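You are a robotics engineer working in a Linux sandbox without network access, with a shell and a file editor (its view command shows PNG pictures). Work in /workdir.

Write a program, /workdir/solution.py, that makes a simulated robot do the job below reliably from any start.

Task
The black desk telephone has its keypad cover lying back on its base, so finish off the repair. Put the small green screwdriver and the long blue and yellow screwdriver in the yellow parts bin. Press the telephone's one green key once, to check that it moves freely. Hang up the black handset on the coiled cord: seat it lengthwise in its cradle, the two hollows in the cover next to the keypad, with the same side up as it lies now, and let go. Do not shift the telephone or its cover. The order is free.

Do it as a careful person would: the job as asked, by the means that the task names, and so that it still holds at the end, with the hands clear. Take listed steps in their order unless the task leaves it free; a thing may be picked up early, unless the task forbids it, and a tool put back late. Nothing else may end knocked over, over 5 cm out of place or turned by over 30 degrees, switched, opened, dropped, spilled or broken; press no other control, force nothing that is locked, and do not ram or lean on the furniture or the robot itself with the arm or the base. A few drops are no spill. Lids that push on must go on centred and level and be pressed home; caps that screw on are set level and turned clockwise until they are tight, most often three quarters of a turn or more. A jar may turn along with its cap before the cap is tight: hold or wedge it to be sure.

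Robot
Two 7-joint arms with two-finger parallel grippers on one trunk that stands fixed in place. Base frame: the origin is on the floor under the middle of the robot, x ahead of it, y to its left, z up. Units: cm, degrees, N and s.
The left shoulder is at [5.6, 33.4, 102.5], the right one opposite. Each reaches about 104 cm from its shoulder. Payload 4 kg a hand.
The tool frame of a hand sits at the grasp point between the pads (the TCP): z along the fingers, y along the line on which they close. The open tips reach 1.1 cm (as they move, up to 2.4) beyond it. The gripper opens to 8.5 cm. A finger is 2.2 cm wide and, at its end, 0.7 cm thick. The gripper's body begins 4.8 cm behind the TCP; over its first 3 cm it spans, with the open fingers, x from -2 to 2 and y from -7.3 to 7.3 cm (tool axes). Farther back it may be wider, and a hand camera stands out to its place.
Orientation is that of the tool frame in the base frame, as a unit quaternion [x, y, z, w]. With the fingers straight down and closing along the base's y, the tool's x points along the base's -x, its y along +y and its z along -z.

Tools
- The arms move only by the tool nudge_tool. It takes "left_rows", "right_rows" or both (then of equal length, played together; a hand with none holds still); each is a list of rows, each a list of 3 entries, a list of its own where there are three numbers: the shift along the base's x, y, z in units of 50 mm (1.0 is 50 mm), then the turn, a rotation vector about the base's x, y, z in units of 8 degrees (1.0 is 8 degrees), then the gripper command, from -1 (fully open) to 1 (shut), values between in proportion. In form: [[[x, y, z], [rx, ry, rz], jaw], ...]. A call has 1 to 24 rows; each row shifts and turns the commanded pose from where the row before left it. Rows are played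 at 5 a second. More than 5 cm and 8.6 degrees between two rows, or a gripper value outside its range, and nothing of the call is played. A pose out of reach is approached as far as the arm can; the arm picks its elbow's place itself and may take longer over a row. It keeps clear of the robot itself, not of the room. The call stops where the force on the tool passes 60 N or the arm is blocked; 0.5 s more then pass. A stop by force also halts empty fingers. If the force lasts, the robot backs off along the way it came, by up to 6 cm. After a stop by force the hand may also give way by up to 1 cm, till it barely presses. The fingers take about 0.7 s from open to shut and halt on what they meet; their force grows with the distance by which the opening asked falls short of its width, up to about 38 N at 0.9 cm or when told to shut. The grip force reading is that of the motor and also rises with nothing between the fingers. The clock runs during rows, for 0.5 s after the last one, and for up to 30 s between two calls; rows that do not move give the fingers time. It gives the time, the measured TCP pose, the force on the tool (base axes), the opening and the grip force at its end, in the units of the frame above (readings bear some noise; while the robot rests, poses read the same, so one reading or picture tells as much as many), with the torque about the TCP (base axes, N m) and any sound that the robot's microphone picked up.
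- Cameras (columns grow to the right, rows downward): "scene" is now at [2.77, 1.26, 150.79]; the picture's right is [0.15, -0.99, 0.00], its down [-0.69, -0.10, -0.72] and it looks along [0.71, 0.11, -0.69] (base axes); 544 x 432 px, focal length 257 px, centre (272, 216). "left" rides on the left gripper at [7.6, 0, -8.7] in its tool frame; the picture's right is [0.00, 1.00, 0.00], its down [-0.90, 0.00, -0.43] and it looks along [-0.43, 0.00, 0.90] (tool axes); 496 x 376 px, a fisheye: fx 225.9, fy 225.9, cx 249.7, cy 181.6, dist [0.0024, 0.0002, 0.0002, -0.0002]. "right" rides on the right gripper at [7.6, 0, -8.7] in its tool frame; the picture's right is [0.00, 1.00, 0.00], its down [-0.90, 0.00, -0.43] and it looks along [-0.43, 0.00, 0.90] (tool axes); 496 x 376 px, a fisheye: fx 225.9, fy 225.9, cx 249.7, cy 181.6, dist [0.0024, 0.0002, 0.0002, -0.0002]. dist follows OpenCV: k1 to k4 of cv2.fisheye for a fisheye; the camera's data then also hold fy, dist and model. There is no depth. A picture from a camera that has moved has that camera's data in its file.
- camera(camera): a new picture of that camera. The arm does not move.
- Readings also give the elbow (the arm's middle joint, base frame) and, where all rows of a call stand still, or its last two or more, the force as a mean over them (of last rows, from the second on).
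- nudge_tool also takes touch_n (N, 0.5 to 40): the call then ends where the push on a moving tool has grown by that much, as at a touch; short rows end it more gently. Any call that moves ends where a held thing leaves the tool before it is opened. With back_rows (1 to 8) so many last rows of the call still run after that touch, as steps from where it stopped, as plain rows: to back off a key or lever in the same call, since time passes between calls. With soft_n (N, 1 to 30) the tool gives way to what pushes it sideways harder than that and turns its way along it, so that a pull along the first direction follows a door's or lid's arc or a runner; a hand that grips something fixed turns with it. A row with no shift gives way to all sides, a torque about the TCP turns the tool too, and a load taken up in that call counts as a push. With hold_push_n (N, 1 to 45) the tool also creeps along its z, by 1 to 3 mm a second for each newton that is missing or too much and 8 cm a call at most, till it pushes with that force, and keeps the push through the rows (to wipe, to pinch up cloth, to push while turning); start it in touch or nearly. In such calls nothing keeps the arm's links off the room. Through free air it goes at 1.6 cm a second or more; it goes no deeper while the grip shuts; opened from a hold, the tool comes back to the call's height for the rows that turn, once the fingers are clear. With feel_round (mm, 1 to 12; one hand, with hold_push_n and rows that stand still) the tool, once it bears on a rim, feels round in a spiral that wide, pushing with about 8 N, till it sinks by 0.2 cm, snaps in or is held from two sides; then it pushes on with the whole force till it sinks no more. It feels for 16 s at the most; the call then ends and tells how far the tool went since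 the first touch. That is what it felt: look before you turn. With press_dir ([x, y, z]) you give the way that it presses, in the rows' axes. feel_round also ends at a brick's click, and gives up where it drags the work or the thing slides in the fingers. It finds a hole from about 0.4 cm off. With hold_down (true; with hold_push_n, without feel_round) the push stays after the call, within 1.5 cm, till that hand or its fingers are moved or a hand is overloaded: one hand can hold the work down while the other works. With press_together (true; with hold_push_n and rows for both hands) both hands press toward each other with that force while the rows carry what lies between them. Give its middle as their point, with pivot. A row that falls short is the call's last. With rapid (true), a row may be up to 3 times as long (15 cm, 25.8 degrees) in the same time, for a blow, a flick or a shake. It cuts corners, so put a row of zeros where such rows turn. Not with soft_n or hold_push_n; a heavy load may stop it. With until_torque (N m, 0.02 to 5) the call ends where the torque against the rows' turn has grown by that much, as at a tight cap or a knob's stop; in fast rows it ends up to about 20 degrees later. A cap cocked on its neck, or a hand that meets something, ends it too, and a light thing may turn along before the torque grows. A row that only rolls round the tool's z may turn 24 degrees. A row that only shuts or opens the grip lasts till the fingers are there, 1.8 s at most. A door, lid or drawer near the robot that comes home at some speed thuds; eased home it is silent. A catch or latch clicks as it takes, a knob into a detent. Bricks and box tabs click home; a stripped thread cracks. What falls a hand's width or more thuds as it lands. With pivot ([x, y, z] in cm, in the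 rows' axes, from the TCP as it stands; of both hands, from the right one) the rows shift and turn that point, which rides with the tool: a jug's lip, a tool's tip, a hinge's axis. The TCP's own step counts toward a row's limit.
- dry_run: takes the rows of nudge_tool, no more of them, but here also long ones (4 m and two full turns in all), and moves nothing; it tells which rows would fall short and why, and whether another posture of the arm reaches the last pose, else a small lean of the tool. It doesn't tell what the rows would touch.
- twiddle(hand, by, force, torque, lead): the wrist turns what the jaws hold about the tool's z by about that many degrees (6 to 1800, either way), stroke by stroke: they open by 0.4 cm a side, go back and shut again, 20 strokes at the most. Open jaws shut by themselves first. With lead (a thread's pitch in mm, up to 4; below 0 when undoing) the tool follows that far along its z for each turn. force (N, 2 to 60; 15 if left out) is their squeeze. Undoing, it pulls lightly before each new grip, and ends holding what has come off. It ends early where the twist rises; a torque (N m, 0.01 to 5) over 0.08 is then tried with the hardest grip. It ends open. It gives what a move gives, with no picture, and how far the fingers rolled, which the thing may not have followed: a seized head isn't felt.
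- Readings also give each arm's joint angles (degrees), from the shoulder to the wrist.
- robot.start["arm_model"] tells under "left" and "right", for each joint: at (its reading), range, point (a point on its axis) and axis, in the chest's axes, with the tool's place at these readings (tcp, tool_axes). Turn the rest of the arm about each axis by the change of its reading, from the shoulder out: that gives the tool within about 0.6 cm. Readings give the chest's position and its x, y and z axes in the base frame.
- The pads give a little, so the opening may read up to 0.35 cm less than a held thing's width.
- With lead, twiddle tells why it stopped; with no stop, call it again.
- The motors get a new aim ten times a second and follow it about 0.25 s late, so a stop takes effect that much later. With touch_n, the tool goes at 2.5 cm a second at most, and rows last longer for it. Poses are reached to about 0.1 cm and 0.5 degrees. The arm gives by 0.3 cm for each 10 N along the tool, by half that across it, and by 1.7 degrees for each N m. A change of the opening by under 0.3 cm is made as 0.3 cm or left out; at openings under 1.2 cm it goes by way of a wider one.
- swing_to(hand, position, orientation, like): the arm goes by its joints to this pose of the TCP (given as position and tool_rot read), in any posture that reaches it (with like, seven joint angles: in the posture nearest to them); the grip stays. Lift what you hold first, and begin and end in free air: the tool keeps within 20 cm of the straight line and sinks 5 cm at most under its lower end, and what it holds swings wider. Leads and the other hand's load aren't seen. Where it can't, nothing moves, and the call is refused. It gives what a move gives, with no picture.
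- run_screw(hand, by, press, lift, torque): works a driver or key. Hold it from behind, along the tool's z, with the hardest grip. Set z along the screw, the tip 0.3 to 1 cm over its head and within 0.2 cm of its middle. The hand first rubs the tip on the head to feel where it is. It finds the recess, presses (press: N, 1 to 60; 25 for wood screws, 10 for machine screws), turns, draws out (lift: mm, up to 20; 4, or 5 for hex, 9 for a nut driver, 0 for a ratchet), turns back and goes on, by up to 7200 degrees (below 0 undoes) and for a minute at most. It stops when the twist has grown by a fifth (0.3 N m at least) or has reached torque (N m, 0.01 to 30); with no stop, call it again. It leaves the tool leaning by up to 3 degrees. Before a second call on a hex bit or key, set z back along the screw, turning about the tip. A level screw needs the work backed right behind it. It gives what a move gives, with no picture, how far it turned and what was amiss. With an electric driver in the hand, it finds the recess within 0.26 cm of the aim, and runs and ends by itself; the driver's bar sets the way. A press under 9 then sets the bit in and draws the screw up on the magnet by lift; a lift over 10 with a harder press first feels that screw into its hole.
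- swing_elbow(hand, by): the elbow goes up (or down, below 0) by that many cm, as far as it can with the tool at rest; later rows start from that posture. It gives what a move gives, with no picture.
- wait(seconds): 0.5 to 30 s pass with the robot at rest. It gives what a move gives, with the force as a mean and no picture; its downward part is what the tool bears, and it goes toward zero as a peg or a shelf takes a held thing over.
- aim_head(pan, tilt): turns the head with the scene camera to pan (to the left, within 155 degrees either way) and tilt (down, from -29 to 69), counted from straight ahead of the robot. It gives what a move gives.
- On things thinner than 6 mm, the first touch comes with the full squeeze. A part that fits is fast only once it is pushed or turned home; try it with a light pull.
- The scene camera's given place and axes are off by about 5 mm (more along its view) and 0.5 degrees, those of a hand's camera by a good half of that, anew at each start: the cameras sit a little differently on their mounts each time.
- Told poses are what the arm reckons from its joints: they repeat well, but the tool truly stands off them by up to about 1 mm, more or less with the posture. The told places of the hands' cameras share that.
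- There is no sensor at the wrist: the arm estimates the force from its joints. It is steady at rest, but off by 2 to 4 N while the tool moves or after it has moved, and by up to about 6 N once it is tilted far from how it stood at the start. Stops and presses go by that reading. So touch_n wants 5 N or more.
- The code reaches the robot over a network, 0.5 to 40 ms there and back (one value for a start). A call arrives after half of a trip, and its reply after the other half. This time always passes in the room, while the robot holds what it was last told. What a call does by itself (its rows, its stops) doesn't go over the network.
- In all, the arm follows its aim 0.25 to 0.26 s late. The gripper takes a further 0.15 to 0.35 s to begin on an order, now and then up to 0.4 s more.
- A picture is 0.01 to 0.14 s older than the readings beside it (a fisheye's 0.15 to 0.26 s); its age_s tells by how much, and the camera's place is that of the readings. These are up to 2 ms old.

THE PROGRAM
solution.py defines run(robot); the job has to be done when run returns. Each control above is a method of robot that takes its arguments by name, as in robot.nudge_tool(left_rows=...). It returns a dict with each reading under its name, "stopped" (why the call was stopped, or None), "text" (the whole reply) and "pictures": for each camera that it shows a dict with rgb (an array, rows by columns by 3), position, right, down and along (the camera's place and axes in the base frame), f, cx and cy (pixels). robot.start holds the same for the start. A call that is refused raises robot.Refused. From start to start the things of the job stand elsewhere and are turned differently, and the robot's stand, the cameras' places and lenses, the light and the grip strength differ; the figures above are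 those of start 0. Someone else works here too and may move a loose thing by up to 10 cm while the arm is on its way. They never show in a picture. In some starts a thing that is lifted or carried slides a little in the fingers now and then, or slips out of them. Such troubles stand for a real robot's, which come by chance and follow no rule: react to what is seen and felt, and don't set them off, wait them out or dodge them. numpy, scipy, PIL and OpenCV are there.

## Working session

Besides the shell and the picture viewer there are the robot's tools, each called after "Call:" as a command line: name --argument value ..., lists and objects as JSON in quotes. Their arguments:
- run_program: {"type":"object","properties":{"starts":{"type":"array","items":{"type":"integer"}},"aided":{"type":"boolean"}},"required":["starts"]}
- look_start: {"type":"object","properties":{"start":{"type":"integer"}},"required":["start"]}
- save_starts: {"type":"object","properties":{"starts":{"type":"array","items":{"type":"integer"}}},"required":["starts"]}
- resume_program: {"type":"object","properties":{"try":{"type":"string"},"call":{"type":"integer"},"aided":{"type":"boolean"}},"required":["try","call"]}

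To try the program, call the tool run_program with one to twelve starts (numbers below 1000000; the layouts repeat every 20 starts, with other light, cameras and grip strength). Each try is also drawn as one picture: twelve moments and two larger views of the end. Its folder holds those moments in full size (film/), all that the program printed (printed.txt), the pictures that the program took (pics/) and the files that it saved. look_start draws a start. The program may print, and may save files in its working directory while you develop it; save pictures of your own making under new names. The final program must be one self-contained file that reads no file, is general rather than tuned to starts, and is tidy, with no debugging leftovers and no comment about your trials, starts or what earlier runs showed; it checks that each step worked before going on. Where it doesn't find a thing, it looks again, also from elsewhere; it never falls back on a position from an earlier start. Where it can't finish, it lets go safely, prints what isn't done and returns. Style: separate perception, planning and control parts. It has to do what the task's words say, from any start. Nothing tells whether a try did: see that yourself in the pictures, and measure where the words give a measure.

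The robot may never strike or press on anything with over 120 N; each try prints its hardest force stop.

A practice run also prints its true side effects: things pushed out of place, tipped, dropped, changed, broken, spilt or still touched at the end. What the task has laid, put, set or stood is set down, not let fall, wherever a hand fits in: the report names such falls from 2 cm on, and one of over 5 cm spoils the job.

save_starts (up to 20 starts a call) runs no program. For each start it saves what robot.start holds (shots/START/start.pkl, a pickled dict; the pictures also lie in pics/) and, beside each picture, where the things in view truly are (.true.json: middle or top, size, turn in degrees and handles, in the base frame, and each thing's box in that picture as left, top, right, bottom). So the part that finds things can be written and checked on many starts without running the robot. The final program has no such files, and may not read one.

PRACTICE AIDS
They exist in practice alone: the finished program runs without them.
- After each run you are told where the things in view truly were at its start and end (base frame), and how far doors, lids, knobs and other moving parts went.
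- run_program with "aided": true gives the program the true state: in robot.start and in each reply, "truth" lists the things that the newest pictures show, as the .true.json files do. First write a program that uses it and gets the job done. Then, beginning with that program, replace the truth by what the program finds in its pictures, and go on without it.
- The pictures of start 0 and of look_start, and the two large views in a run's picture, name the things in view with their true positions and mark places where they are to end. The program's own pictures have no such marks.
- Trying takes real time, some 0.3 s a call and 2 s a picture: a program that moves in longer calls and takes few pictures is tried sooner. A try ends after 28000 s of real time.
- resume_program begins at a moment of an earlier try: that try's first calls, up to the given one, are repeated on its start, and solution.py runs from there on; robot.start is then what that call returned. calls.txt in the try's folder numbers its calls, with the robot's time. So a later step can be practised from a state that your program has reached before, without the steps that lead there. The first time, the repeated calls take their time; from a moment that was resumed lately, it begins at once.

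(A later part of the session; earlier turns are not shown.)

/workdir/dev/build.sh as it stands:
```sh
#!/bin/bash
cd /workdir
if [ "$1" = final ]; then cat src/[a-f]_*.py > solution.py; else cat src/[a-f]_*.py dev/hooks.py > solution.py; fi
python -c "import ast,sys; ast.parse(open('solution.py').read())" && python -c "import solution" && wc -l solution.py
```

Call:
run_program --starts '[91,92,93,94,95,96,97,98,99,101]' --aided false

```text
start 91: the program ran to its end; ended at 442 s after 184 calls; force stops 0; side effects: none; picture: runs/039_start91/film.png
truly, at the start (base frame, cm): green screwdriver middle [69.9, 6.7, 75.6], turned -155.0 degrees; parts bin middle [56.9, 18.8, 81.2], turned -45.0 degrees; blue screwdriver middle [66.0, -21.7, 75.9], turned -141.0 degrees; telephone handset middle [37.2, 3.5, 77.0], turned 166.0 degrees; handset cradle top [49.8, -13.4, 77.7], turned -45.0 degrees; strip of black tape middle [30.6, -9.1, 75.0], turned -45.0 degrees; telephone cover middle [54.4, -16.3, 78.0], turned -45.0 degrees; coiled cord middle [42.7, 7.0, 75.5]
truly, at the end (base frame, cm): green screwdriver middle [52.4, 15.9, 76.0], turned -98.0 degrees; parts bin middle [56.9, 18.8, 81.3], turned -45.0 degrees; blue screwdriver middle [56.9, 18.1, 76.3], turned -106.0 degrees; speaker key middle [53.6, -26.0, 78.2], slid to -0.0 (shut 0.0, open 0.2); telephone handset middle [49.9, -13.8, 79.7], turned -49.0 degrees; handset cradle top [50.2, -13.6, 77.7], turned -50.0 degrees
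truly, parts that move: glue gun trigger slides from 0 (shut) to 11 (open) mm: -0 at the start, -0 to -0 on the way, -0 at the end; speaker key slides from 0 (shut) to 2 (open) mm: -0 at the start, -0 to 1.5 on the way, -0 at the end; memory one key slides from 0 (shut) to 2 (open) mm: -0 at the start, -0 to -0 on the way, -0 at the end; hold key slides from 0 (shut) to 2 (open) mm: -0 at the start, -0 to -0 on the way, -0 at the end; two key slides from 0 (shut) to 2 (open) mm: -0 at the start, -0 to -0 on the way, -0 at the end; delete key slides from 0 (shut) to 2 (open) mm: -0 at the start, -0 to -0 on the way, -0 at the end; exit key slides from 0 (shut) to 2 (open) mm: -0 at the start, -0 to -0 on the way, -0 at the end; three key slides from 0 (shut) to 2 (open) mm: -0 at the start, -0 to -0 on the way, -0 at the end
Could not put the green screwdriver in the bin: it slipped out of the fingers
Done.

start 92: the program ran to its end; ended at 450 s after 187 calls; force stops 0; side effects: none; picture: runs/039_start92/film.png
truly, at the start (base frame, cm): green screwdriver middle [71.0, 12.3, 75.6], turned 95.0 degrees; parts bin middle [60.5, 22.3, 81.2], turned -45.0 degrees; blue screwdriver middle [69.5, -18.2, 75.9], turned -141.0 degrees; telephone handset middle [40.8, 7.0, 77.0], turned 166.0 degrees; handset cradle top [53.4, -9.9, 77.7], turned -45.0 degrees; coiled cord middle [46.3, 10.5, 75.5]; telephone cover middle [57.9, -12.8, 78.0], turned -45.0 degrees; strip of black tape middle [34.1, -5.6, 75.0], turned -45.0 degrees; telephone base middle [59.6, -11.3, 76.7], turned -46.0 degrees
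truly, at the end (base frame, cm): green screwdriver middle [55.8, 19.2, 76.0], turned -97.0 degrees; parts bin middle [60.5, 22.3, 81.2], turned -45.0 degrees; blue screwdriver middle [61.9, 21.7, 76.3], turned 70.0 degrees; speaker key middle [57.7, -21.9, 78.2], slid to -0.0 (shut 0.0, open 0.2); telephone handset middle [53.3, -10.1, 79.7], turned -45.0 degrees; handset cradle top [53.3, -9.8, 77.7], turned -45.0 degrees
truly, parts that move: multimeter dial turns from 0 (shut) to 90 (open) degrees: -0 at the start, -0 to -0 on the way, -0 at the end; glue gun trigger slides from 0 (shut) to 11 (open) mm: -0 at the start, -0 to -0 on the way, -0 at the end; speaker key slides from 0 (shut) to 2 (open) mm: -0 at the start, -0 to 1.5 on the way, -0 at the end; hold key slides from 0 (shut) to 2 (open) mm: -0 at the start, -0 to -0 on the way, -0 at the end; exit key slides from 0 (shut) to 2 (open) mm: -0 at the start, -0 to -0 on the way, -0 at the end; mute key slides from 0 (shut) to 2 (open) mm: -0 at the start, -0 to -0 on the way, -0 at the end; volume key slides from 0 (shut) to 2 (open) mm: -0 at the start, -0 to -0 on the way, -0 at the end; memory one key slides from 0 (shut) to 2 (open) mm: -0 at the start, -0 to -0 on the way, -0 at the end
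Could not hang up the handset: it slipped out of the fingers
Done.

start 93: the program ran to its end; ended at 485 s after 193 calls; force stops 0; side effects: none; picture: runs/039_start93/film.png
truly, at the start (base frame, cm): green screwdriver middle [71.1, 8.2, 75.6], turned -14.0 degrees; parts bin middle [64.0, 25.8, 81.2], turned -45.0 degrees; blue screwdriver middle [73.1, -14.7, 75.9], turned -141.0 degrees; telephone handset middle [44.3, 10.6, 77.0], turned 166.0 degrees; handset cradle top [56.9, -6.3, 77.7], turned -45.0 degrees; coiled cord middle [49.8, 14.0, 75.5]; strip of black tape middle [37.7, -2.0, 75.0], turned -45.0 degrees
truly, at the end (base frame, cm): green screwdriver middle [59.1, 24.8, 76.0], turned 79.0 degrees; parts bin middle [64.0, 25.8, 81.2], turned -45.0 degrees; blue screwdriver middle [64.2, 26.5, 76.3], turned 77.0 degrees; speaker key middle [61.2, -18.3, 78.2], slid to -0.0 (shut 0.0, open 0.2); telephone handset middle [56.7, -6.4, 79.7], turned -46.0 degrees; handset cradle top [56.9, -6.3, 77.7], turned -45.0 degrees
truly, parts that move: speaker key slides from 0 (shut) to 2 (open) mm: -0 at the start, -0 to 1.5 on the way, -0 at the end; one key slides from 0 (shut) to 2 (open) mm: -0 at the start, -0 to -0 on the way, -0 at the end; mute key slides from 0 (shut) to 2 (open) mm: -0 at the start, -0 to -0 on the way, -0 at the end; two key slides from 0 (shut) to 2 (open) mm: -0 at the start, -0 to -0 on the way, -0 at the end; hold key slides from 0 (shut) to 2 (open) mm: -0 at the start, -0 to -0 on the way, -0 at the end; four key slides from 0 (shut) to 2 (open) mm: -0 at the start, -0 to -0 on the way, -0 at the end; five key slides from 0 (shut) to 2 (open) mm: -0 at the start, -0 to -0 on the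 way, -0 at the end; volume key slides from 0 (shut) to 2 (open) mm: -0 at the start, -0 to -0 on the way, -0 at the end
Done.

start 94: the program ran to its end; ended at 468 s after 181 calls; force stops 0; side effects: none; picture: runs/039_start94/film.png
truly, at the start (base frame, cm): green screwdriver middle [73.7, 13.7, 75.6], turned 122.0 degrees; parts bin middle [60.4, 22.3, 81.2], turned -45.0 degrees; blue screwdriver middle [69.5, -18.2, 75.9], turned -141.0 degrees; telephone handset middle [40.8, 7.0, 77.0], turned 166.0 degrees; handset cradle top [53.4, -9.8, 77.7], turned -45.0 degrees; star key middle [52.8, -17.1, 78.2], slid to -0.0 (shut 0.0, open 0.2); zero key middle [54.4, -18.6, 78.2], slid to -0.0 (shut 0.0, open 0.2); seven key middle [54.1, -15.8, 78.3], slid to -0.0 (shut 0.0, open 0.2); eight key middle [55.6, -17.3, 78.3], slid to -0.0 (shut 0.0, open 0.2); hash key middle [55.9, -20.2, 78.2], slid to -0.0 (shut 0.0, open 0.2); four key middle [55.4, -14.5, 78.5], slid to -0.0 (shut 0.0, open 0.2); nine key middle [57.2, -18.9, 78.3], slid to -0.0 (shut 0.0, open 0.2); one key middle [56.7, -13.2, 78.7], slid to -0.0 (shut 0.0, open 0.2); coiled cord middle [46.3, 10.5, 75.5]; telephone cover middle [57.9, -12.8, 78.0], turned -45.0 degrees; strip of black tape middle [34.1, -5.5, 75.0], turned -45.0 degrees
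truly, at the end (base frame, cm): green screwdriver middle [55.9, 19.3, 76.0], turned -95.0 degrees; parts bin middle [60.4, 22.3, 81.3], turned -45.0 degrees; blue screwdriver middle [59.8, 22.1, 76.3], turned -107.0 degrees; speaker key middle [57.7, -21.9, 78.2], slid to -0.0 (shut 0.0, open 0.2); telephone handset middle [53.1, -10.1, 79.7], turned -46.0 degrees; handset cradle top [53.3, -9.8, 77.7], turned -45.0 degrees
truly, parts that move: star key slides from 0 (shut) to 2 (open) mm: -0 at the start, -0 to -0 on the way, -0 at the end; zero key slides from 0 (shut) to 2 (open) mm: -0 at the start, -0 to -0 on the way, -0 at the end; seven key slides from 0 (shut) to 2 (open) mm: -0 at the start, -0 to -0 on the way, -0 at the end; eight key slides from 0 (shut) to 2 (open) mm: -0 at the start, -0 to -0 on the way, -0 at the end; hash key slides from 0 (shut) to 2 (open) mm: -0 at the start, -0 to -0 on the way, -0 at the end; four key slides from 0 (shut) to 2 (open) mm: -0 at the start, -0 to -0 on the way, -0 at the end; nine key slides from 0 (shut) to 2 (open) mm: -0 at the start, -0 to -0 on the way, -0 at the end; one key slides from 0 (shut) to 2 (open) mm: -0 at the start, -0 to -0 on the way, -0 at the end
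Done.

start 95: the program ran to its end; ended at 444 s after 184 calls; force stops 0; side effects: none; picture: runs/039_start95/film.png
truly, at the start (base frame, cm): green screwdriver middle [74.0, 16.8, 75.6], turned -174.0 degrees; parts bin middle [67.5, 29.4, 81.2], turned -45.0 degrees; blue screwdriver middle [76.6, -11.1, 75.9], turned -141.0 degrees; telephone handset middle [47.8, 14.1, 77.0], turned 166.0 degrees; handset cradle top [60.4, -2.8, 77.7], turned -45.0 degrees; strip of black tape middle [41.2, 1.5, 75.0], turned -45.0 degrees; telephone cover middle [65.0, -5.7, 78.0], turned -45.0 degrees; telephone base middle [66.7, -4.2, 76.7], turned -46.0 degrees
truly, at the end (base frame, cm): green screwdriver middle [72.0, 32.4, 76.0], turned 84.0 degrees; parts bin middle [67.5, 29.4, 81.2], turned -45.0 degrees; blue screwdriver middle [66.8, 30.1, 76.3], turned 76.0 degrees; speaker key middle [64.8, -14.8, 78.2], slid to -0.0 (shut 0.0, open 0.2); telephone handset middle [60.3, -3.2, 79.7], turned -45.0 degrees; handset cradle top [60.4, -2.7, 77.7], turned -45.0 degrees
truly, parts that move: glue gun trigger slides from 0 (shut) to 11 (open) mm: -0 at the start, -0 to -0 on the way, -0 at the end; speaker key slides from 0 (shut) to 2 (open) mm: -0 at the start, -0 to 1.5 on the way, -0 at the end; hold key slides from 0 (shut) to 2 (open) mm: -0 at the start, -0 to -0 on the way, -0 at the end; two key slides from 0 (shut) to 2 (open) mm: -0 at the start, -0 to -0 on the way, -0 at the end; memory one key slides from 0 (shut) to 2 (open) mm: -0 at the start, -0 to -0 on the way, -0 at the end; mute key slides from 0 (shut) to 2 (open) mm: -0 at the start, -0 to -0 on the way, -0 at the end; exit key slides from 0 (shut) to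 2 (open) mm: -0 at the start, -0 to -0 on the way, -0 at the end; one key slides from 0 (shut) to 2 (open) mm: -0 at the start, -0 to -0 on the way, -0 at the end
Done.

start 96: the program ran to its end; ended at 447 s after 180 calls; force stops 0; side effects: none; picture: runs/039_start96/film.png
truly, at the start (base frame, cm): green screwdriver middle [72.6, 12.6, 75.6], turned -166.0 degrees; parts bin middle [64.0, 25.8, 81.2], turned -45.0 degrees; blue screwdriver middle [73.1, -14.7, 75.9], turned -141.0 degrees; telephone handset middle [44.3, 10.6, 77.0], turned 166.0 degrees; handset cradle top [56.9, -6.3, 77.7], turned -45.0 degrees; coiled cord middle [49.8, 14.0, 75.5]; strip of black tape middle [37.7, -2.0, 75.0], turned -45.0 degrees
truly, at the end (base frame, cm): green screwdriver middle [59.4, 22.5, 76.0], turned -93.0 degrees; parts bin middle [64.0, 25.8, 81.3], turned -45.0 degrees; blue screwdriver middle [63.8, 25.1, 76.3], turned -104.0 degrees; speaker key middle [61.2, -18.3, 78.2], slid to -0.0 (shut 0.0, open 0.2); telephone handset middle [56.9, -6.6, 79.7], turned -45.0 degrees; handset cradle top [56.9, -6.3, 77.7], turned -45.0 degrees
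truly, parts that move: four key slides from 0 (shut) to 2 (open) mm: -0 at the start, -0 to -0 on the way, -0 at the end; zero key slides from 0 (shut) to 2 (open) mm: -0 at the start, -0 to -0 on the way, -0 at the end; star key slides from 0 (shut) to 2 (open) mm: -0 at the start, -0 to -0 on the way, -0 at the end; speaker key slides from 0 (shut) to 2 (open) mm: -0 at the start, -0 to 1.5 on the way, -0 at the end; two key slides from 0 (shut) to 2 (open) mm: -0 at the start, -0 to -0 on the way, -0 at the end; hold key slides from 0 (shut) to 2 (open) mm: -0 at the start, -0 to -0 on the way, -0 at the end; memory one key slides from 0 (shut) to 2 (open) mm: -0 at the start, -0 to -0 on the way, -0 at the end; one key slides from 0 (shut) to 2 (open) mm: -0 at the start, -0 to -0 on the way, -0 at the end
Done.

start 97: the program ran to its end; ended at 455 s after 184 calls; force stops 0; side effects: none; picture: runs/039_start97/film.png
truly, at the start (base frame, cm): green screwdriver middle [71.7, 0.3, 75.6], turned -132.0 degrees; parts bin middle [60.5, 22.3, 81.2], turned -45.0 degrees; blue screwdriver middle [69.5, -18.2, 75.9], turned -141.0 degrees; telephone handset middle [40.8, 7.0, 77.0], turned 166.0 degrees; handset cradle top [53.4, -9.9, 77.7], turned -45.0 degrees; telephone cover middle [57.9, -12.8, 78.0], turned -45.0 degrees; coiled cord middle [46.3, 10.5, 75.5]; strip of black tape middle [34.1, -5.6, 75.0], turned -45.0 degrees; telephone base middle [59.6, -11.3, 76.7], turned -46.0 degrees
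truly, at the end (base frame, cm): green screwdriver middle [56.7, 19.6, 76.0], turned -85.0 degrees; parts bin middle [60.5, 22.3, 81.3], turned -45.0 degrees; blue screwdriver middle [60.8, 22.3, 76.3], turned -105.0 degrees; speaker key middle [57.7, -21.9, 78.2], slid to -0.0 (shut 0.0, open 0.2); telephone handset middle [53.3, -10.0, 79.7], turned -45.0 degrees; handset cradle top [53.3, -9.8, 77.7], turned -45.0 degrees
truly, parts that move: multimeter dial turns from 0 (shut) to 90 (open) degrees: -0 at the start, -0 to -0 on the way, -0 at the end; glue gun trigger slides from 0 (shut) to 11 (open) mm: -0 at the start, -0 to -0 on the way, -0 at the end; speaker key slides from 0 (shut) to 2 (open) mm: -0 at the start, -0 to 1.5 on the way, -0 at the end; memory one key slides from 0 (shut) to 2 (open) mm: -0 at the start, -0 to -0 on the way, -0 at the end; hold key slides from 0 (shut) to 2 (open) mm: -0 at the start, -0 to -0 on the way, -0 at the end; delete key slides from 0 (shut) to 2 (open) mm: -0 at the start, -0 to -0 on the way, -0 at the end; exit key slides from 0 (shut) to 2 (open) mm: -0 at the start, -0 to -0 on the way, -0 at the end; two key slides from 0 (shut) to 2 (open) mm: -0 at the start, -0 to -0 on the way, -0 at the end
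Done.

start 98: the program ran to its end; ended at 444 s after 172 calls; force stops 0; side effects: none; picture: runs/039_start98/film.png
truly, at the start (base frame, cm): green screwdriver middle [65.2, 8.9, 75.6], turned 64.0 degrees; parts bin middle [56.9, 25.8, 81.2], turned -45.0 degrees; blue screwdriver middle [66.0, -14.7, 75.9], turned -141.0 degrees; telephone handset middle [37.2, 10.5, 77.0], turned 166.0 degrees; handset cradle top [49.8, -6.3, 77.7], turned -45.0 degrees; coiled cord middle [42.7, 14.0, 75.5]; strip of black tape middle [30.6, -2.0, 75.0], turned -45.0 degrees; telephone cover middle [54.4, -9.3, 78.0], turned -45.0 degrees
truly, at the end (base frame, cm): green screwdriver middle [53.0, 22.5, 76.0], turned -76.0 degrees; parts bin middle [56.9, 25.8, 81.3], turned -45.0 degrees; blue screwdriver middle [56.3, 24.8, 78.8], turned 10.0 degrees; speaker key middle [54.2, -18.4, 78.2], slid to -0.0 (shut 0.0, open 0.2); telephone handset middle [49.8, -6.6, 79.7], turned -45.0 degrees; handset cradle top [49.8, -6.3, 77.7], turned -45.0 degrees
truly, parts that move: glue gun trigger slides from 0 (shut) to 11 (open) mm: -0 at the start, -0 to -0 on the way, -0 at the end; speaker key slides from 0 (shut) to 2 (open) mm: -0 at the start, -0 to 1.5 on the way, -0 at the end; memory one key slides from 0 (shut) to 2 (open) mm: -0 at the start, -0 to -0 on the way, -0 at the end; hold key slides from 0 (shut) to 2 (open) mm: -0 at the start, -0 to -0 on the way, -0 at the end; delete key slides from 0 (shut) to 2 (open) mm: -0 at the start, -0 to -0 on the way, -0 at the end; exit key slides from 0 (shut) to 2 (open) mm: -0 at the start, -0 to -0 on the way, -0 at the end; two key slides from 0 (shut) to 2 (open) mm: -0 at the start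, -0 to -0 on the way, -0 at the end; memory two key slides from 0 (shut) to 2 (open) mm: -0 at the start, -0 to -0 on the way, -0 at the end
Done.

start 99: the program ran to its end; ended at 560 s after 210 calls; force stops 0; side effects: none; picture: runs/039_start99/film.png
truly, at the start (base frame, cm): green screwdriver middle [70.3, 15.9, 75.6], turned 83.0 degrees; parts bin middle [64.0, 32.9, 81.2], turned -45.0 degrees; blue screwdriver middle [73.1, -7.6, 75.9], turned -141.0 degrees; telephone handset middle [44.3, 17.6, 77.0], turned 166.0 degrees; handset cradle top [56.9, 0.8, 77.7], turned -45.0 degrees; strip of black tape middle [37.7, 5.1, 75.0], turned -45.0 degrees
truly, at the end (base frame, cm): green screwdriver middle [59.4, 30.0, 76.0], turned -96.0 degrees; parts bin middle [64.0, 32.9, 81.3], turned -45.0 degrees; blue screwdriver middle [71.6, -6.7, 75.9], turned -135.0 degrees; speaker key middle [61.2, -11.3, 78.2], slid to -0.0 (shut 0.0, open 0.2); telephone handset middle [56.8, 0.4, 79.7], turned -45.0 degrees; handset cradle top [56.8, 0.8, 77.7], turned -45.0 degrees
truly, parts that move: glue gun trigger slides from 0 (shut) to 11 (open) mm: -0 at the start, -0 to -0 on the way, -0 at the end; speaker key slides from 0 (shut) to 2 (open) mm: -0 at the start, -0 to 1.5 on the way, -0 at the end; hold key slides from 0 (shut) to 2 (open) mm: -0 at the start, -0 to -0 on the way, -0 at the end; memory one key slides from 0 (shut) to 2 (open) mm: -0 at the start, -0 to -0 on the way, -0 at the end; two key slides from 0 (shut) to 2 (open) mm: -0 at the start, -0 to -0 on the way, -0 at the end; mute key slides from 0 (shut) to 2 (open) mm: -0 at the start, -0 to -0 on the way, -0 at the end; exit key slides from 0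 (shut) to 2 (open) mm: -0 at the start, -0 to -0 on the way, -0 at the end; delete key slides from 0 (shut) to 2 (open) mm: -0 at the start, -0 to -0 on the way, -0 at the end
Could not put the blue screwdriver in the bin: it slipped out of the fingers
Could not put the blue screwdriver in the bin: no hand can take the blue screwdriver where it lies
Could not put the blue screwdriver in the bin: no hand can take the blue screwdriver where it lies
Could not put the blue screwdriver in the bin: no hand can take the blue screwdriver where it lies
Could not put the blue screwdriver in the bin: no hand can take the blue screwdriver where it lies
Could not put the blue screwdriver in the bin: no hand can take the blue screwdriver where it lies
Could not put the blue screwdriver in the bin: no hand can take the blue screwdriver where it lies
Could not put the blue screwdriver in the bin: no hand can take the blue screwdriver where it lies
Could not put the blue screwdriver in the bin: no hand can take the blue screwdriver where it lies
Not done: put the blue screwdriver in the bin

start 101: the program ran to its end; ended at 446 s after 186 calls; force stops 0; side effects: none; picture: runs/039_start101/film.png
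truly, at the start (base frame, cm): green screwdriver middle [77.4, 28.4, 75.6], turned 36.0 degrees; parts bin middle [64.0, 32.9, 81.2], turned -45.0 degrees; blue screwdriver middle [73.1, -7.6, 75.9], turned -141.0 degrees; telephone handset middle [44.3, 17.6, 77.0], turned 166.0 degrees; handset cradle top [56.9, 0.8, 77.7], turned -45.0 degrees; star key middle [56.3, -6.4, 78.2], slid to -0.0 (shut 0.0, open 0.2); eight key middle [59.2, -6.7, 78.3], slid to -0.0 (shut 0.0, open 0.2); telephone cover middle [61.5, -2.2, 78.0], turned -45.0 degrees; strip of black tape middle [37.7, 5.1, 75.0], turned -45.0 degrees; coiled cord middle [49.8, 21.1, 75.5]; telephone base middle [63.1, -0.7, 76.7], turned -46.0 degrees; smartphone middle [73.7, -18.0, 79.5], turned -40.0 degrees
truly, at the end (base frame, cm): green screwdriver middle [64.2, 29.2, 76.0], turned 10.0 degrees; parts bin middle [64.0, 32.9, 81.2], turned -45.0 degrees; blue screwdriver middle [62.9, 33.4, 76.3], turned -165.0 degrees; speaker key middle [61.2, -11.3, 78.2], slid to -0.0 (shut 0.0, open 0.2); telephone handset middle [56.8, 0.5, 79.7], turned -45.0 degrees; handset cradle top [56.9, 0.8, 77.7], turned -45.0 degrees
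truly, parts that move: star key slides from 0 (shut) to 2 (open) mm: -0 at the start, -0 to -0 on the way, -0 at the end; eight key slides from 0 (shut) to 2 (open) mm: -0 at the start, -0 to -0 on the way, -0 at the end; glue gun trigger slides from 0 (shut) to 11 (open) mm: -0 at the start, -0 to -0 on the way, -0 at the end; speaker key slides from 0 (shut) to 2 (open) mm: -0 at the start, -0 to 1.5 on the way, -0 at the end; two key slides from 0 (shut) to 2 (open) mm: -0 at the start, -0 to -0 on the way, -0 at the end; hold key slides from 0 (shut) to 2 (open) mm: -0 at the start, -0 to -0 on the way, -0 at the end; three key slides from 0 (shut) to 2 (open) mm: -0 at the start, -0 to -0 on the way, -0 at the end; memory one key slides from 0 (shut) to 2 (open) mm: -0 at the start, -0 to -0 on the way, -0 at the end
Done.
```

```bash
cd /workdir && dev/build.sh && cat src/d_planning.py
```

```text
1986 solution.py
# ======================================================================================
# Planning: pure geometry, from the poses of things to poses of the hands
# ======================================================================================

APPROACH = 8.0  # from this height a hand goes straight down onto the table
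OVER_RIM = BIN.HEIGHT + 1.3  # and from this one into the bin
SWING_LEVEL = TABLE + 19.0  # empty hands travel above this
RELEASE_GAP, NARROW_GAP = 1.6, 0.8  # by how much the fingers open to let go, in the open and in a tight place
DEEPEST_BITE = 1.5


def penalty(margin, wanted, least=0.0):
    """0 for an ample margin, rising to 1 at the least one and infinite below that."""
    return np.where(margin < least, np.inf, np.clip((wanted - margin) / (wanted - least), 0, None) ** 2)


def lowest(poses, points):
    return (poses[..., 2, :3] @ points.T).min(-1) + poses[..., 2, 3]


class Reach:
    """An arm's postures with the elbow at its highest."""
    UPPER_ARM, FOREARM, HAND, LONGEST = 42.08, 31.43, 30.95, 72.8

    def __init__(self, side, shoulder):
        self.side, self.shoulder = side, np.asarray(shoulder, float)

    def solve(self, tool):
        """The joint angles as for a right arm, and the distance from shoulder to wrist."""
        wrist = origin(tool) - self.HAND * tool[..., :3, 2] - self.shoulder
        distance = norm(wrist, axis=-1)
        azimuth = np.degrees(np.arctan2(wrist[..., 1], wrist[..., 0]))
        bend = np.arccos(np.clip((distance ** 2 - self.UPPER_ARM ** 2 - self.FOREARM ** 2)
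                                 / (2 * self.UPPER_ARM * self.FOREARM), -1, 1))
        lift = np.arccos(wrist[..., 2] / distance) - np.arctan2(
            self.FOREARM * np.sin(bend), self.UPPER_ARM + self.FOREARM * np.cos(bend))
        rest = turn("y", -np.degrees(lift + bend)) @ turn("z", -azimuth) @ tool @ turn("z", 180.0)
        wrist_angles = (-np.arctan2(rest[..., 1, 2], rest[..., 0, 2]), np.arccos(np.clip(rest[..., 2, 2], -1, 1)),
                        -np.arctan2(rest[..., 2, 1], -rest[..., 2, 0]))
        return np.degrees(np.stack([np.radians(azimuth), lift, 0 * lift, bend, *wrist_angles], -1)), distance

    def joints(self, tool):
        sign = 1 if self.side == "right" else -1
        return self.solve(tool)[0] * (sign, 1, sign, 1, sign, 1, sign)

    def strain(self, tool):
        """How near the poses are to the arm's limits; infinite beyond them."""
        joints, distance = self.solve(tool)
        inward = joints[..., 0] * (1 if self.side == "right" else -1)
        return (penalty(self.LONGEST - distance, 2.0) + penalty(distance - 35.0, 5.0) + penalty(58.0 - inward, 8.0)
                + penalty(113.0 - joints[..., 5], 6.0) + penalty(joints[..., 5] - 20.0, 15.0)
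                + penalty(100.0 - np.abs(joints[..., 4]), 20.0) + penalty(166.0 - np.abs(joints[..., 6]), 15.0))

    def strain_from_above(self, tool, height=APPROACH):
        return np.maximum(self.strain(tool), self.strain(shift(z=height) @ tool))

    def outward(self, point):
        return np.degrees(np.arctan2(point[1] - self.shoulder[1], point[0] - self.shoulder[0]))

    def raised(self, tool, level=SWING_LEVEL, points=hand_points(WIDE_OPEN)):
        """The pose above a tool pose at which the points clear a level, leaning as the reach calls for."""
        leans = np.arange(-20.0, 41.0, 2.0)
        frame = shift(*origin(tool)) @ turn("z", self.outward(origin(tool)))
        options = frame @ turn("y", -leans) @ inv(frame) @ tool
        options = shift(z=np.maximum(level - lowest(options, points), 0)) @ options
        excess = np.maximum(self.solve(options)[1] - self.LONGEST, 0)
        return options[np.argmin(np.minimum(self.strain(options), 8.0) + excess + np.abs(leans) / 20)]

    def tilt_and_spin(self, tool):
        """An orientation as a tilt from the vertical and a spin that counts the wrist's winding."""
        across = np.cross((0, 0, -1), tool[:3, 2])
        tilt = across / max(norm(across), 1e-9) * np.arccos(np.clip(-tool[2, 2], -1, 1))
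        spin = heading(Rotation.from_rotvec(-tilt).as_matrix() @ tool[:3, :3])
        wound = self.solve(tool)[0][[0, 4, 6]].sum()
        return np.r_[np.degrees(tilt), wound + wrapped(spin - wound)]

    def path(self, start, goal, step):
        """Poses on a straight line, eased at both ends and turning the way the wrist can go."""
        a, b = (np.r_[origin(pose), self.tilt_and_spin(pose)] for pose in (start, goal))
        if apart(start, goal)[1] < 20:
            b[6] = a[6] + wrapped(b[6] - a[6])
        strides = max(norm(b[:3] - a[:3]) / step, (norm(b[3:6] - a[3:6]) + abs(b[6] - a[6])) / 7.0)
        shares = np.linspace(0, 1, int(1.3 * strides) + 2)
        shares -= 0.3 * np.sin(2 * np.pi * shares) / (2 * np.pi)
        return np.array([twist(v[:6]) @ tool_pose((0, 0, 0), v[6]) for v in a + np.outer(shares, b - a)])


class Obstacles:
    """What stands on the table: the known things as boxes, and the clutter; of the bin, it may be the inside."""

    def __init__(self, scene, *left_out, inside_bin=False, clutter_weight=1.0):
        self.firm, self.light = [], []
        for solid, pose in scene.poses.items():
            for low, high in () if solid in left_out else BIN.walls if solid is BIN and inside_bin else solid.boxes:
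                box = (inv(pose @ shift(*np.add(low, high) / 2)), np.subtract(high, low) / 2)
                (self.light if isinstance(solid, Screwdriver) else self.firm).append(box)
        self.clutter, self.clutter_weight = scene.clutter, clutter_weight

    def gap(self, points, boxes=None):
        """The least distance to the boxes, for each set of points."""
        least = np.full(points.shape[:-2], np.inf)
        for frame, size in self.firm + self.light if boxes is None else boxes:
            beyond = np.abs(mapped(frame, points)) - size
            distance = norm(np.maximum(beyond, 0), axis=-1) + np.minimum(beyond.max(-1), 0)
            least = np.minimum(least, distance.min(-1))
        return least

    def cost(self, points):
        """Infinite where the points touch a firm thing; a screwdriver or the clutter may be brushed at a price.

        That price grows with the height, for a tall thing is easily tipped.
        """
        price = self.clutter_weight * np.interp(points[..., 2] - TABLE, (1.5, 3.0), (0.15, 1.5))
        return (2 * penalty(self.gap(points, self.firm), 1.0, 0.1)
                + 4 * penalty(self.gap(points, self.light), 1.0, -1.5)
                + (price * penalty(self.clutter.gap(points), 1.2)).sum(-1))


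# ---- looking and pressing ----


def plan_view(reaches, parked, target, obstacles, distance=30.0, swivel=0.0):
    """A hand and a pose, above the swing level, from which its camera looks steeply down at a point."""
    best = (np.inf, None, None)
    around, lean, roll = combinations(np.arange(-90, 91, 15), np.arange(10, 71, 5), np.arange(-30, 31, 10))
    for reach in reaches:
        cameras = tool_pose(target, reach.outward(target) + around, lean, roll) @ CAMERA_MOUNT
        cameras[:, :3, 3] = target - distance * cameras[:, :3, 2]
        tools = cameras @ inv(CAMERA_MOUNT)
        tools[:, 2, 3] += np.maximum(SWING_LEVEL - lowest(tools, hand_points(WIDE_OPEN)), 0)
        sight_lines = np.linspace(target + (0, 0, 1), origin(tools @ CAMERA_MOUNT), 12, axis=1)
        slant = np.degrees(np.arccos(np.clip(-cameras[:, 2, 2], -1, 1)))
        cost = (reach.strain(tools) + (slant / 25) ** 2 + np.abs(around - swivel) / 45 + np.abs(roll) / 100
                + np.clip(3.0 - obstacles.gap(sight_lines), 0, 6) + 0.6 * (reach.side in parked))
        if cost.min() < best[0]:
            best = (cost.min(), reach.side, tools[np.argmin(cost)])
    return best[1:]


def plan_search(scene, solid):
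    """Spots to look at for a thing: where it was last seen, then from there outward over the bench."""
    fixed = [origin(scene.poses[thing])[:2] for thing in (PHONE, BIN) if thing in scene.poses]
    middle = np.mean(fixed, 0) if fixed else np.array(WORK_AREA[:2])
    spots = [middle + offset for offset in itertools.product((0, 17, -17), repeat=2)]
    if solid in scene.poses:
        last = middle_of(solid, scene.poses[solid])[:2]
        spots = [last] + sorted(spots, key=lambda spot: norm(spot - last))
    return [np.r_[spot, TABLE] for spot in spots]


def plan_press(phone, reaches, obstacles):
    """A hand and its pose, in the green key's frame, with one corner of the shut fingertips on that key."""
    yaw, lean, roll = combinations(np.arange(0, 360, 15), (20, -20), (20, -20))
    tools = tool_pose((0, 0, 0), yaw, lean, roll)
    tips = np.stack(combinations(np.linspace(-1.1, 1.1, 15), np.linspace(-0.75, 0.75, 11), finger_reach(0)), -1)
    tips = mapped(tools, tips)
    corner = tips[np.arange(len(tools)), tips[..., 2].argmin(1)]
    tools, tips = shift(*-corner.T) @ tools, tips - corner[:, None]

    # The rest of the fingertips must stay above the cover and well above the other keys.
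    keys = PHONE.KEYS - (*PHONE.KEYS[0, :2], 0, 0)
    beyond = (np.abs(tips[..., None, :2] - keys[:, :2]) - keys[:, 2:] / 2).max(-1)
    over_cover = np.where(beyond[..., 0] > 0, tips[..., 2], np.inf).min(1)
    over_keys = np.where(beyond[..., 1:].min(-1) < 0.3, tips[..., 2], np.inf).min(1)
    cost = penalty(over_cover, 0.35, 0.1) + 2 * penalty(over_keys, 2.5 * PHONE.KEY_TRAVEL, PHONE.KEY_TRAVEL)

    placed = phone @ PHONE.GREEN_KEY @ tools
    cost += obstacles.cost(mapped(placed, hand_points(0.0)))
    costs = np.array([cost + reach.strain_from_above(placed) + reach.solve(placed)[1] / 100 for reach in reaches])
    hand, best = np.unravel_index(np.argmin(costs), costs.shape)
    return (reaches[hand].side, tools[best]) if np.isfinite(costs.min()) else (None, None)


# ---- taking ----


def lowered(tools, opening, floor, most):
    """The poses moved along the fingers till the hand meets the floor at this opening, but no further than most."""
    room = (lowest(tools, hand_points(opening)) - floor) / -tools[..., 2, 2]
    return tools @ shift(z=np.minimum(room, most))


def entering(tools, width, opening, floor):
    """The poses at which fingers at this opening come as far down as they can of what they will when shut."""
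    return lowered(tools, opening, floor, finger_reach(width) - finger_reach(opening))


def higher_pad(tools, opening):
    """How far down the higher of the two pads comes."""
    corners = mapped(tools, mirrored(finger_outline(opening)[:1]))[..., 2]
    return np.maximum(corners[..., :2].min(-1), corners[..., 2:].min(-1))


@dataclass
class Grasp:
    """A way to take a thing; hold is the thing's pose in the tool's frame once the fingers are shut on width."""
    side: str
    tool: np.ndarray
    opening: float
    width: float
    floor: float
    hold: np.ndarray
    style: tuple
    cost: float

    @property
    def on_shaft(self):
        return self.width < 1.0

    def entering(self, opening):
        return entering(self.tool, self.width, opening, self.floor)


# Pairs of how far the hand stands off the thing's middle, and the gap at the nearer pad.
PLAIN_FIT = [(0.0, 0.7)]
WIDE_FITS = [(0.0, 1.3), (0.0, 0.8)]
TIGHT_FITS = PLAIN_FIT + [(0.0, 0.4)] + [(off * sign, 0.45) for off in (0.6, 1.2, 1.8, 2.4, 3.0) for sign in (1, -1)]


def plan_grasps(shape, pose, reaches, obstacles, fits, rolls=(0, 4, -4, 8, -8, 14, -14), rise=APPROACH):
    """The best grasp of each style (hand, place on the thing, camera's side, lean)."""
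    best, floor = {}, origin(pose)[2] - shape.rest_height
    flip, lean, roll = combinations((0, 180), np.arange(-42, 43, 6), rolls)
    along = turn("z", heading(pose))
    tilted = along @ turn("x", roll) @ turn("z", flip) @ tool_pose((0, 0, 0), 0, lean)
    for (grip, width), (off, slack) in itertools.product(shape.grips.items(), fits):
        opening = width + 2 * (abs(off) + slack)
        if opening > WIDE_OPEN:
            continue
        pushed = shift(*(off * along[:3, 1])) @ pose
        spot = origin(pushed @ shift(grip))
        tips_on_spot = shift(*spot) @ tilted @ shift(z=-finger_reach(width))
        tools = lowered(tips_on_spot, width + 0.6, floor, DEEPEST_BITE)
        entries = entering(tools, width, opening, floor)
        bite = (inv(tips_on_spot) @ tools)[:, 2, 3] + 0.6 * np.abs(np.tan(np.radians(lean)))
        cost = (3 * penalty(bite, 1.2, 0.1) + penalty(spot[2] - higher_pad(entries, opening), 0.2, -0.4)
                + 0.27 * abs(grip - next(iter(shape.grips))) / shape.width + 5 * penalty(width, 1.5)
                + 0.4 * (lean / 30) ** 2 + 0.1 * (roll / 10) ** 2 + 0.4 * abs(off) + (fits[0][1] - slack))
        strains = [reach.strain_from_above(tools, rise) for reach in reaches]
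        usable = np.isfinite(cost + np.min(strains, 0))
        closing = np.linspace(opening, width, 1 + int(opening - width))
        cost[usable] += np.max([obstacles.cost(mapped(entering(tools[usable], width, gap, floor), hand_points(gap)))
                                for gap in closing], 0)
        for reach, strain in zip(reaches, strains):
            for k in np.flatnonzero(np.isfinite(cost + strain)):
                style = (reach.side, grip, int(flip[k]), int(lean[k]))
                if style not in best or cost[k] + strain[k] < best[style].cost:
                    best[style] = Grasp(reach.side, tools[k], opening, width, floor, inv(tools[k]) @ pushed,
                                        style, cost[k] + strain[k])
    return list(best.values())


def plan_taking(scene, shape, reaches):
    """The grasps for a thing where it lies now."""
    pose = scene.poses[shape]
    if scene.in_bin(shape):
        walls = Obstacles(scene, shape, inside_bin=True)
        return plan_grasps(shape, pose, reaches, walls, TIGHT_FITS[:6], np.arange(-24, 25, 2), OVER_RIM)
    if shape is HANDSET:
        # The fingertips stay above the small things around the handset.
        obstacles = Obstacles(scene, shape, PHONE if scene.on_phone(shape) else None, clutter_weight=0.0)
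        return plan_grasps(shape, pose, reaches, obstacles, WIDE_FITS, (0,))
    return plan_grasps(shape, pose, reaches, Obstacles(scene, shape), TIGHT_FITS)


def plan_drag(scene, shape, grasp, reach):
    """Where to draw a screwdriver that lies under something or is only held by its shaft; None if it can be lifted."""
    obstacles, radii, taken = Obstacles(scene, shape), shape.rod[:, 3], grasp.tool @ grasp.hold
    overhung = scene.clutter.gap(mapped(taken, shape.rod[:, :3]) + (0, 0, 2.5)) < np.minimum(radii + 0.2, 1.0)
    if scene.in_bin(shape) or not (overhung.any() or grasp.on_shaft):
        return None
    x, y, yaw = combinations(np.arange(-12.0, 12.1, 2.0), np.arange(-5.0, 5.1, 0.5), np.arange(-24, 25, 4))
    frame = shift(*origin(grasp.tool)) @ turn("z", heading(taken))
    halfway, tools = (frame @ shift(share * x, share * y, 0.3) @ turn("z", share * yaw) @ inv(frame) @ grasp.tool
                      for share in (0.5, 1.0))
    things = tools @ grasp.hold
    rods = mapped(things, shape.rod[:, :3])
    off_things = obstacles.gap(rods[..., None, :]) - radii
    room = np.minimum(scene.clutter.gap(rods + (0, 0, 1.5)) - radii, off_things)
    hand = hand_points(grasp.width + NARROW_GAP)
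    cost = (2 * penalty(room, 1.0 + 1.5 * radii, -1.5).sum(1) + penalty(off_things.min(1), 1.0, 0.2)
            + np.maximum(obstacles.cost(mapped(halfway, hand)), obstacles.cost(mapped(tools, hand)))
            + reach.strain_from_above(tools) + 4 * (~scene.over_table(rods)).mean(1)
            + 0.1 * np.hypot(x, y) + 0.01 * np.abs(yaw))

    def with_next_grasp(k):
        lying = shape.lying(*origin(things[k])[:2], heading(things[k]))
        return cost[k] + 2 * min([8.0] + [new.cost for new in plan_grasps(shape, lying, [reach], obstacles, PLAIN_FIT)])

    options = [np.argmin(np.where(x == along, cost, np.inf)) for along in np.unique(x[np.isfinite(cost)])]
    return tools[min(options, key=with_next_grasp)] if options else grasp.tool


def choose_grasp(grasps, onward_cost):
    """The grasp that is cheapest together with what follows it, and that total."""
    best, least = None, np.inf
    for grasp in sorted(grasps, key=lambda grasp: grasp.cost):
        if grasp.cost < least and (total := grasp.cost + onward_cost(grasp)) < least:
            best, least = grasp, total
    return best, least


# ---- carrying and laying down ----


def way_up(scene, shape, pose):
    """The shift that lifts a lying thing clear; in the bin, it has to pass the ledge of the back wall."""
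    if not scene.over(BIN, middle_of(shape, pose)):
        return shift(z=APPROACH)
    bin_pose, balls = scene.poses[BIN], np.vstack(shape.parts)
    overhang = (mapped(inv(bin_pose) @ pose, balls[:, :3])[:, 1] + balls[:, 3]).max() - BIN.LEDGE_Y
    return shift(*(-max(overhang + 0.7, 0.0) * bin_pose[:3, 1])) @ shift(z=OVER_RIM)


def plan_carry(reach, start, goal, points, obstacles):
    """The lowest way from start to goal on which the points of hand and load pass over everything."""
    for level in TABLE + np.arange(Clutter.HEIGHT + 1.0, OVER_RIM + 3.0, 0.5):
        ends = [pose if lowest(pose, points) > level else reach.raised(pose, level, points) for pose in (start, goal)]
        poses = reach.path(*ends, 2.5)
        poses[:, 2, 3] += np.maximum(level - lowest(poses, points), 0)
        if obstacles.gap(mapped(poses, points)).min() > 1.0:
            break
    return poses


def laid_down(shape, grasp, yaw, roll, floor):
    """Poses of a held screwdriver and of the tool, as low over a floor as the opening hand allows, and costs."""
    upright = grasp.hold @ turn("x", np.degrees(np.arctan2(grasp.hold[2, 1], -grasp.hold[2, 2])))
    things = shape.lying(0, 0, yaw, floor) @ turn("x", roll)
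    tools = things @ inv(upright)
    hand = np.vstack([hand_points(grasp.width), hand_points(grasp.width + RELEASE_GAP)])
    drop = np.maximum(floor + 0.15 - lowest(tools, hand), 0.1)
    return shift(z=drop) @ things, shift(z=drop) @ tools, penalty(1.3 - drop, 1.1) + 0.2 * (roll / 20) ** 2


@dataclass
class Placement:
    """Where the tool lets go of a thing, where that then lies, and from where the tool comes down."""
    cost: float = np.inf
    tool: np.ndarray = None
    thing: np.ndarray = None
    above: np.ndarray = None


def plan_into_bin(scene, shape, grasp, reach, near=None):
    """The best placement in the bin, clear of its walls and, as far as may be, of the other screwdriver."""
    bin_pose, other = scene.poses[BIN], GREEN if shape is BLUE else BLUE
    yaw, roll = combinations(np.arange(0, 360, 4), np.arange(-30, 31, 5))
    things, tools, cost = laid_down(shape, grasp, yaw, roll, BIN.FLOOR)
    rod, hand = shape.rod, hand_points(grasp.width + RELEASE_GAP)
    radius = np.r_[rod[:, 3], np.zeros(len(hand))]
    x, y, z = np.moveaxis(np.concatenate([mapped(things, rod[:, :3]), mapped(tools, hand)], 1), -1, 0)

    # The range of shifts in the bin's frame that keep the screwdriver and the hand off the walls.
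    inside, wall = z < OVER_RIM, BIN.INNER_X + 0.02 * z - radius
    left, right = np.where(inside, -wall - x, -np.inf).max(1), np.where(inside, wall - x, np.inf).min(1)
    behind_front = inside & ((z < BIN.FRONT_HEIGHT + 1.0) | (np.abs(x + (left + right)[:, None] / 2) > 4.0))
    front = np.where(behind_front, radius - BIN.INNER_Y - y, -np.inf).max(1)
    back = np.where(inside, np.where(radius > 0, BIN.INNER_Y - radius, BIN.LEDGE_Y) - y, np.inf).min(1)
    spare_x, spare_y = np.minimum((right - left) / 2, 1.2), np.minimum((back - front) / 2, 1.2)
    cost = cost + 3 * penalty(spare_x, 1.0, 0.2) + 3 * penalty(spare_y, 0.9, 0.2)

    k, share_x, share_y = combinations(np.flatnonzero(np.isfinite(cost)), (0, 0.5, 1), (0, 0.5, 1))
    if not len(k):
        return Placement()
    spots = shift((left + spare_x)[k] + share_x * (right - left - 2 * spare_x)[k],
                  (front + spare_y)[k] + share_y * (back - front - 2 * spare_y)[k])
    things, tools = bin_pose @ spots @ things[k], bin_pose @ spots @ tools[k]
    cost = cost[k] + reach.strain_from_above(tools, OVER_RIM)
    if scene.in_bin(other):
        fingertips = mirrored(finger_outline(grasp.width + RELEASE_GAP)[1:2])
        low = np.concatenate([mapped(things, rod[:, :3]), mapped(tools, fingertips)], 1)
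        centres, radii = mapped(scene.poses[other], other.rod[:, :3]), other.rod[:, 3]
        gaps = norm(low[:, :, None, :2] - centres[:, :2], axis=-1).min(1) - radii
        cost += (3 * (0.3 + radii) * penalty(gaps, 1.8, -1.5)).max(1)
    elif shape is GREEN:
        # The long screwdriver will need the middle of the bin.
        off_middle = norm((mapped(things, rod[:, :3]) - origin(bin_pose))[..., :2], axis=-1) - rod[:, 3]
        cost += 1.5 * penalty(off_middle.min(1), 4.5, -1.0)
    if near is not None:
        cost += 0.03 * norm(origin(tools) - origin(near), axis=1) + 0.6 * rotation_of(inv(near) @ tools).magnitude()
    best = np.argmin(cost)
    return Placement(cost[best], tools[best], things[best], way_up(scene, shape, things[best]) @ tools[best])


def plan_onto_table(scene, shape, grasp, reach, onward_cost):
    """The best placement on the bare table near the bin, counting what it costs to go on from there."""
    obstacles, anchor = Obstacles(scene), origin(scene.poses[BIN]) * (1, 1, 0)
    yaw, roll = combinations(np.arange(0, 360, 15), (0, 10, -10, 20, -20))
    things, tools, cost = laid_down(shape, grasp, yaw, roll, TABLE)
    spots = plane_grid(shift(*anchor[:2]), 36.0, 2.0).reshape(-1, 3)
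    spots = spots[(scene.clutter.room(spots) > 1.0) & scene.over_table(spots)]
    spot, k = combinations(np.arange(len(spots)), np.flatnonzero(np.isfinite(cost)))
    things, tools = shift(*spots[spot].T) @ things[k], shift(*spots[spot].T) @ tools[k]
    handles, shafts = mapped(things, shape.body[::4, :3]), mapped(things, shape.shaft[::4, :3])
    cost = (cost[k] + reach.strain_from_above(tools) + 0.02 * norm(spots[spot] - anchor, axis=1)
            + penalty((scene.clutter.room(handles) * scene.over_table(handles)).min(1), 4.0, 2.0)
            + penalty(scene.clutter.room(shafts).min(1), 1.5, 0.2))
    best = Placement()
    for way in np.unique(yaw):
        options = np.flatnonzero((yaw[k] == way) & np.isfinite(cost))
        if not len(options):
            continue
        points = np.concatenate([mapped(things[options], shape.edges),
                                 mapped(tools[options], hand_points(grasp.width + RELEASE_GAP))], 1)
        totals = cost[options] + obstacles.cost(points) + 2 * penalty(obstacles.gap(points), 3.0, 1.0)
        option, total = options[np.argmin(totals)], totals.min()
        lying = shape.lying(*origin(things[option])[:2], way)
        if total < best.cost and (total := total + onward_cost(lying)) < best.cost:
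            best = Placement(total, tools[option], lying, shift(z=APPROACH) @ tools[option])
    return best


def plan_onto_cradle(grasp, reach, phone, obstacles):
    """The handset's placement; its cord's end has to swing round on the side away from the keys."""
    thing = phone @ PHONE.CRADLE
    tool = thing @ inv(grasp.hold)
    spin = reach.tilt_and_spin(tool)[3] - reach.tilt_and_spin(grasp.tool)[3]
    proper_spin = heading(PHONE.CRADLE) - heading(inv(phone) @ grasp.tool @ grasp.hold)
    hand = mapped(tool, hand_points(grasp.width + RELEASE_GAP))
    cost = reach.strain_from_above(tool) + obstacles.cost(hand) + 10.0 * (abs(spin - proper_spin) > 180.0)
    return Placement(cost, tool, thing, shift(z=APPROACH) @ tool)
```

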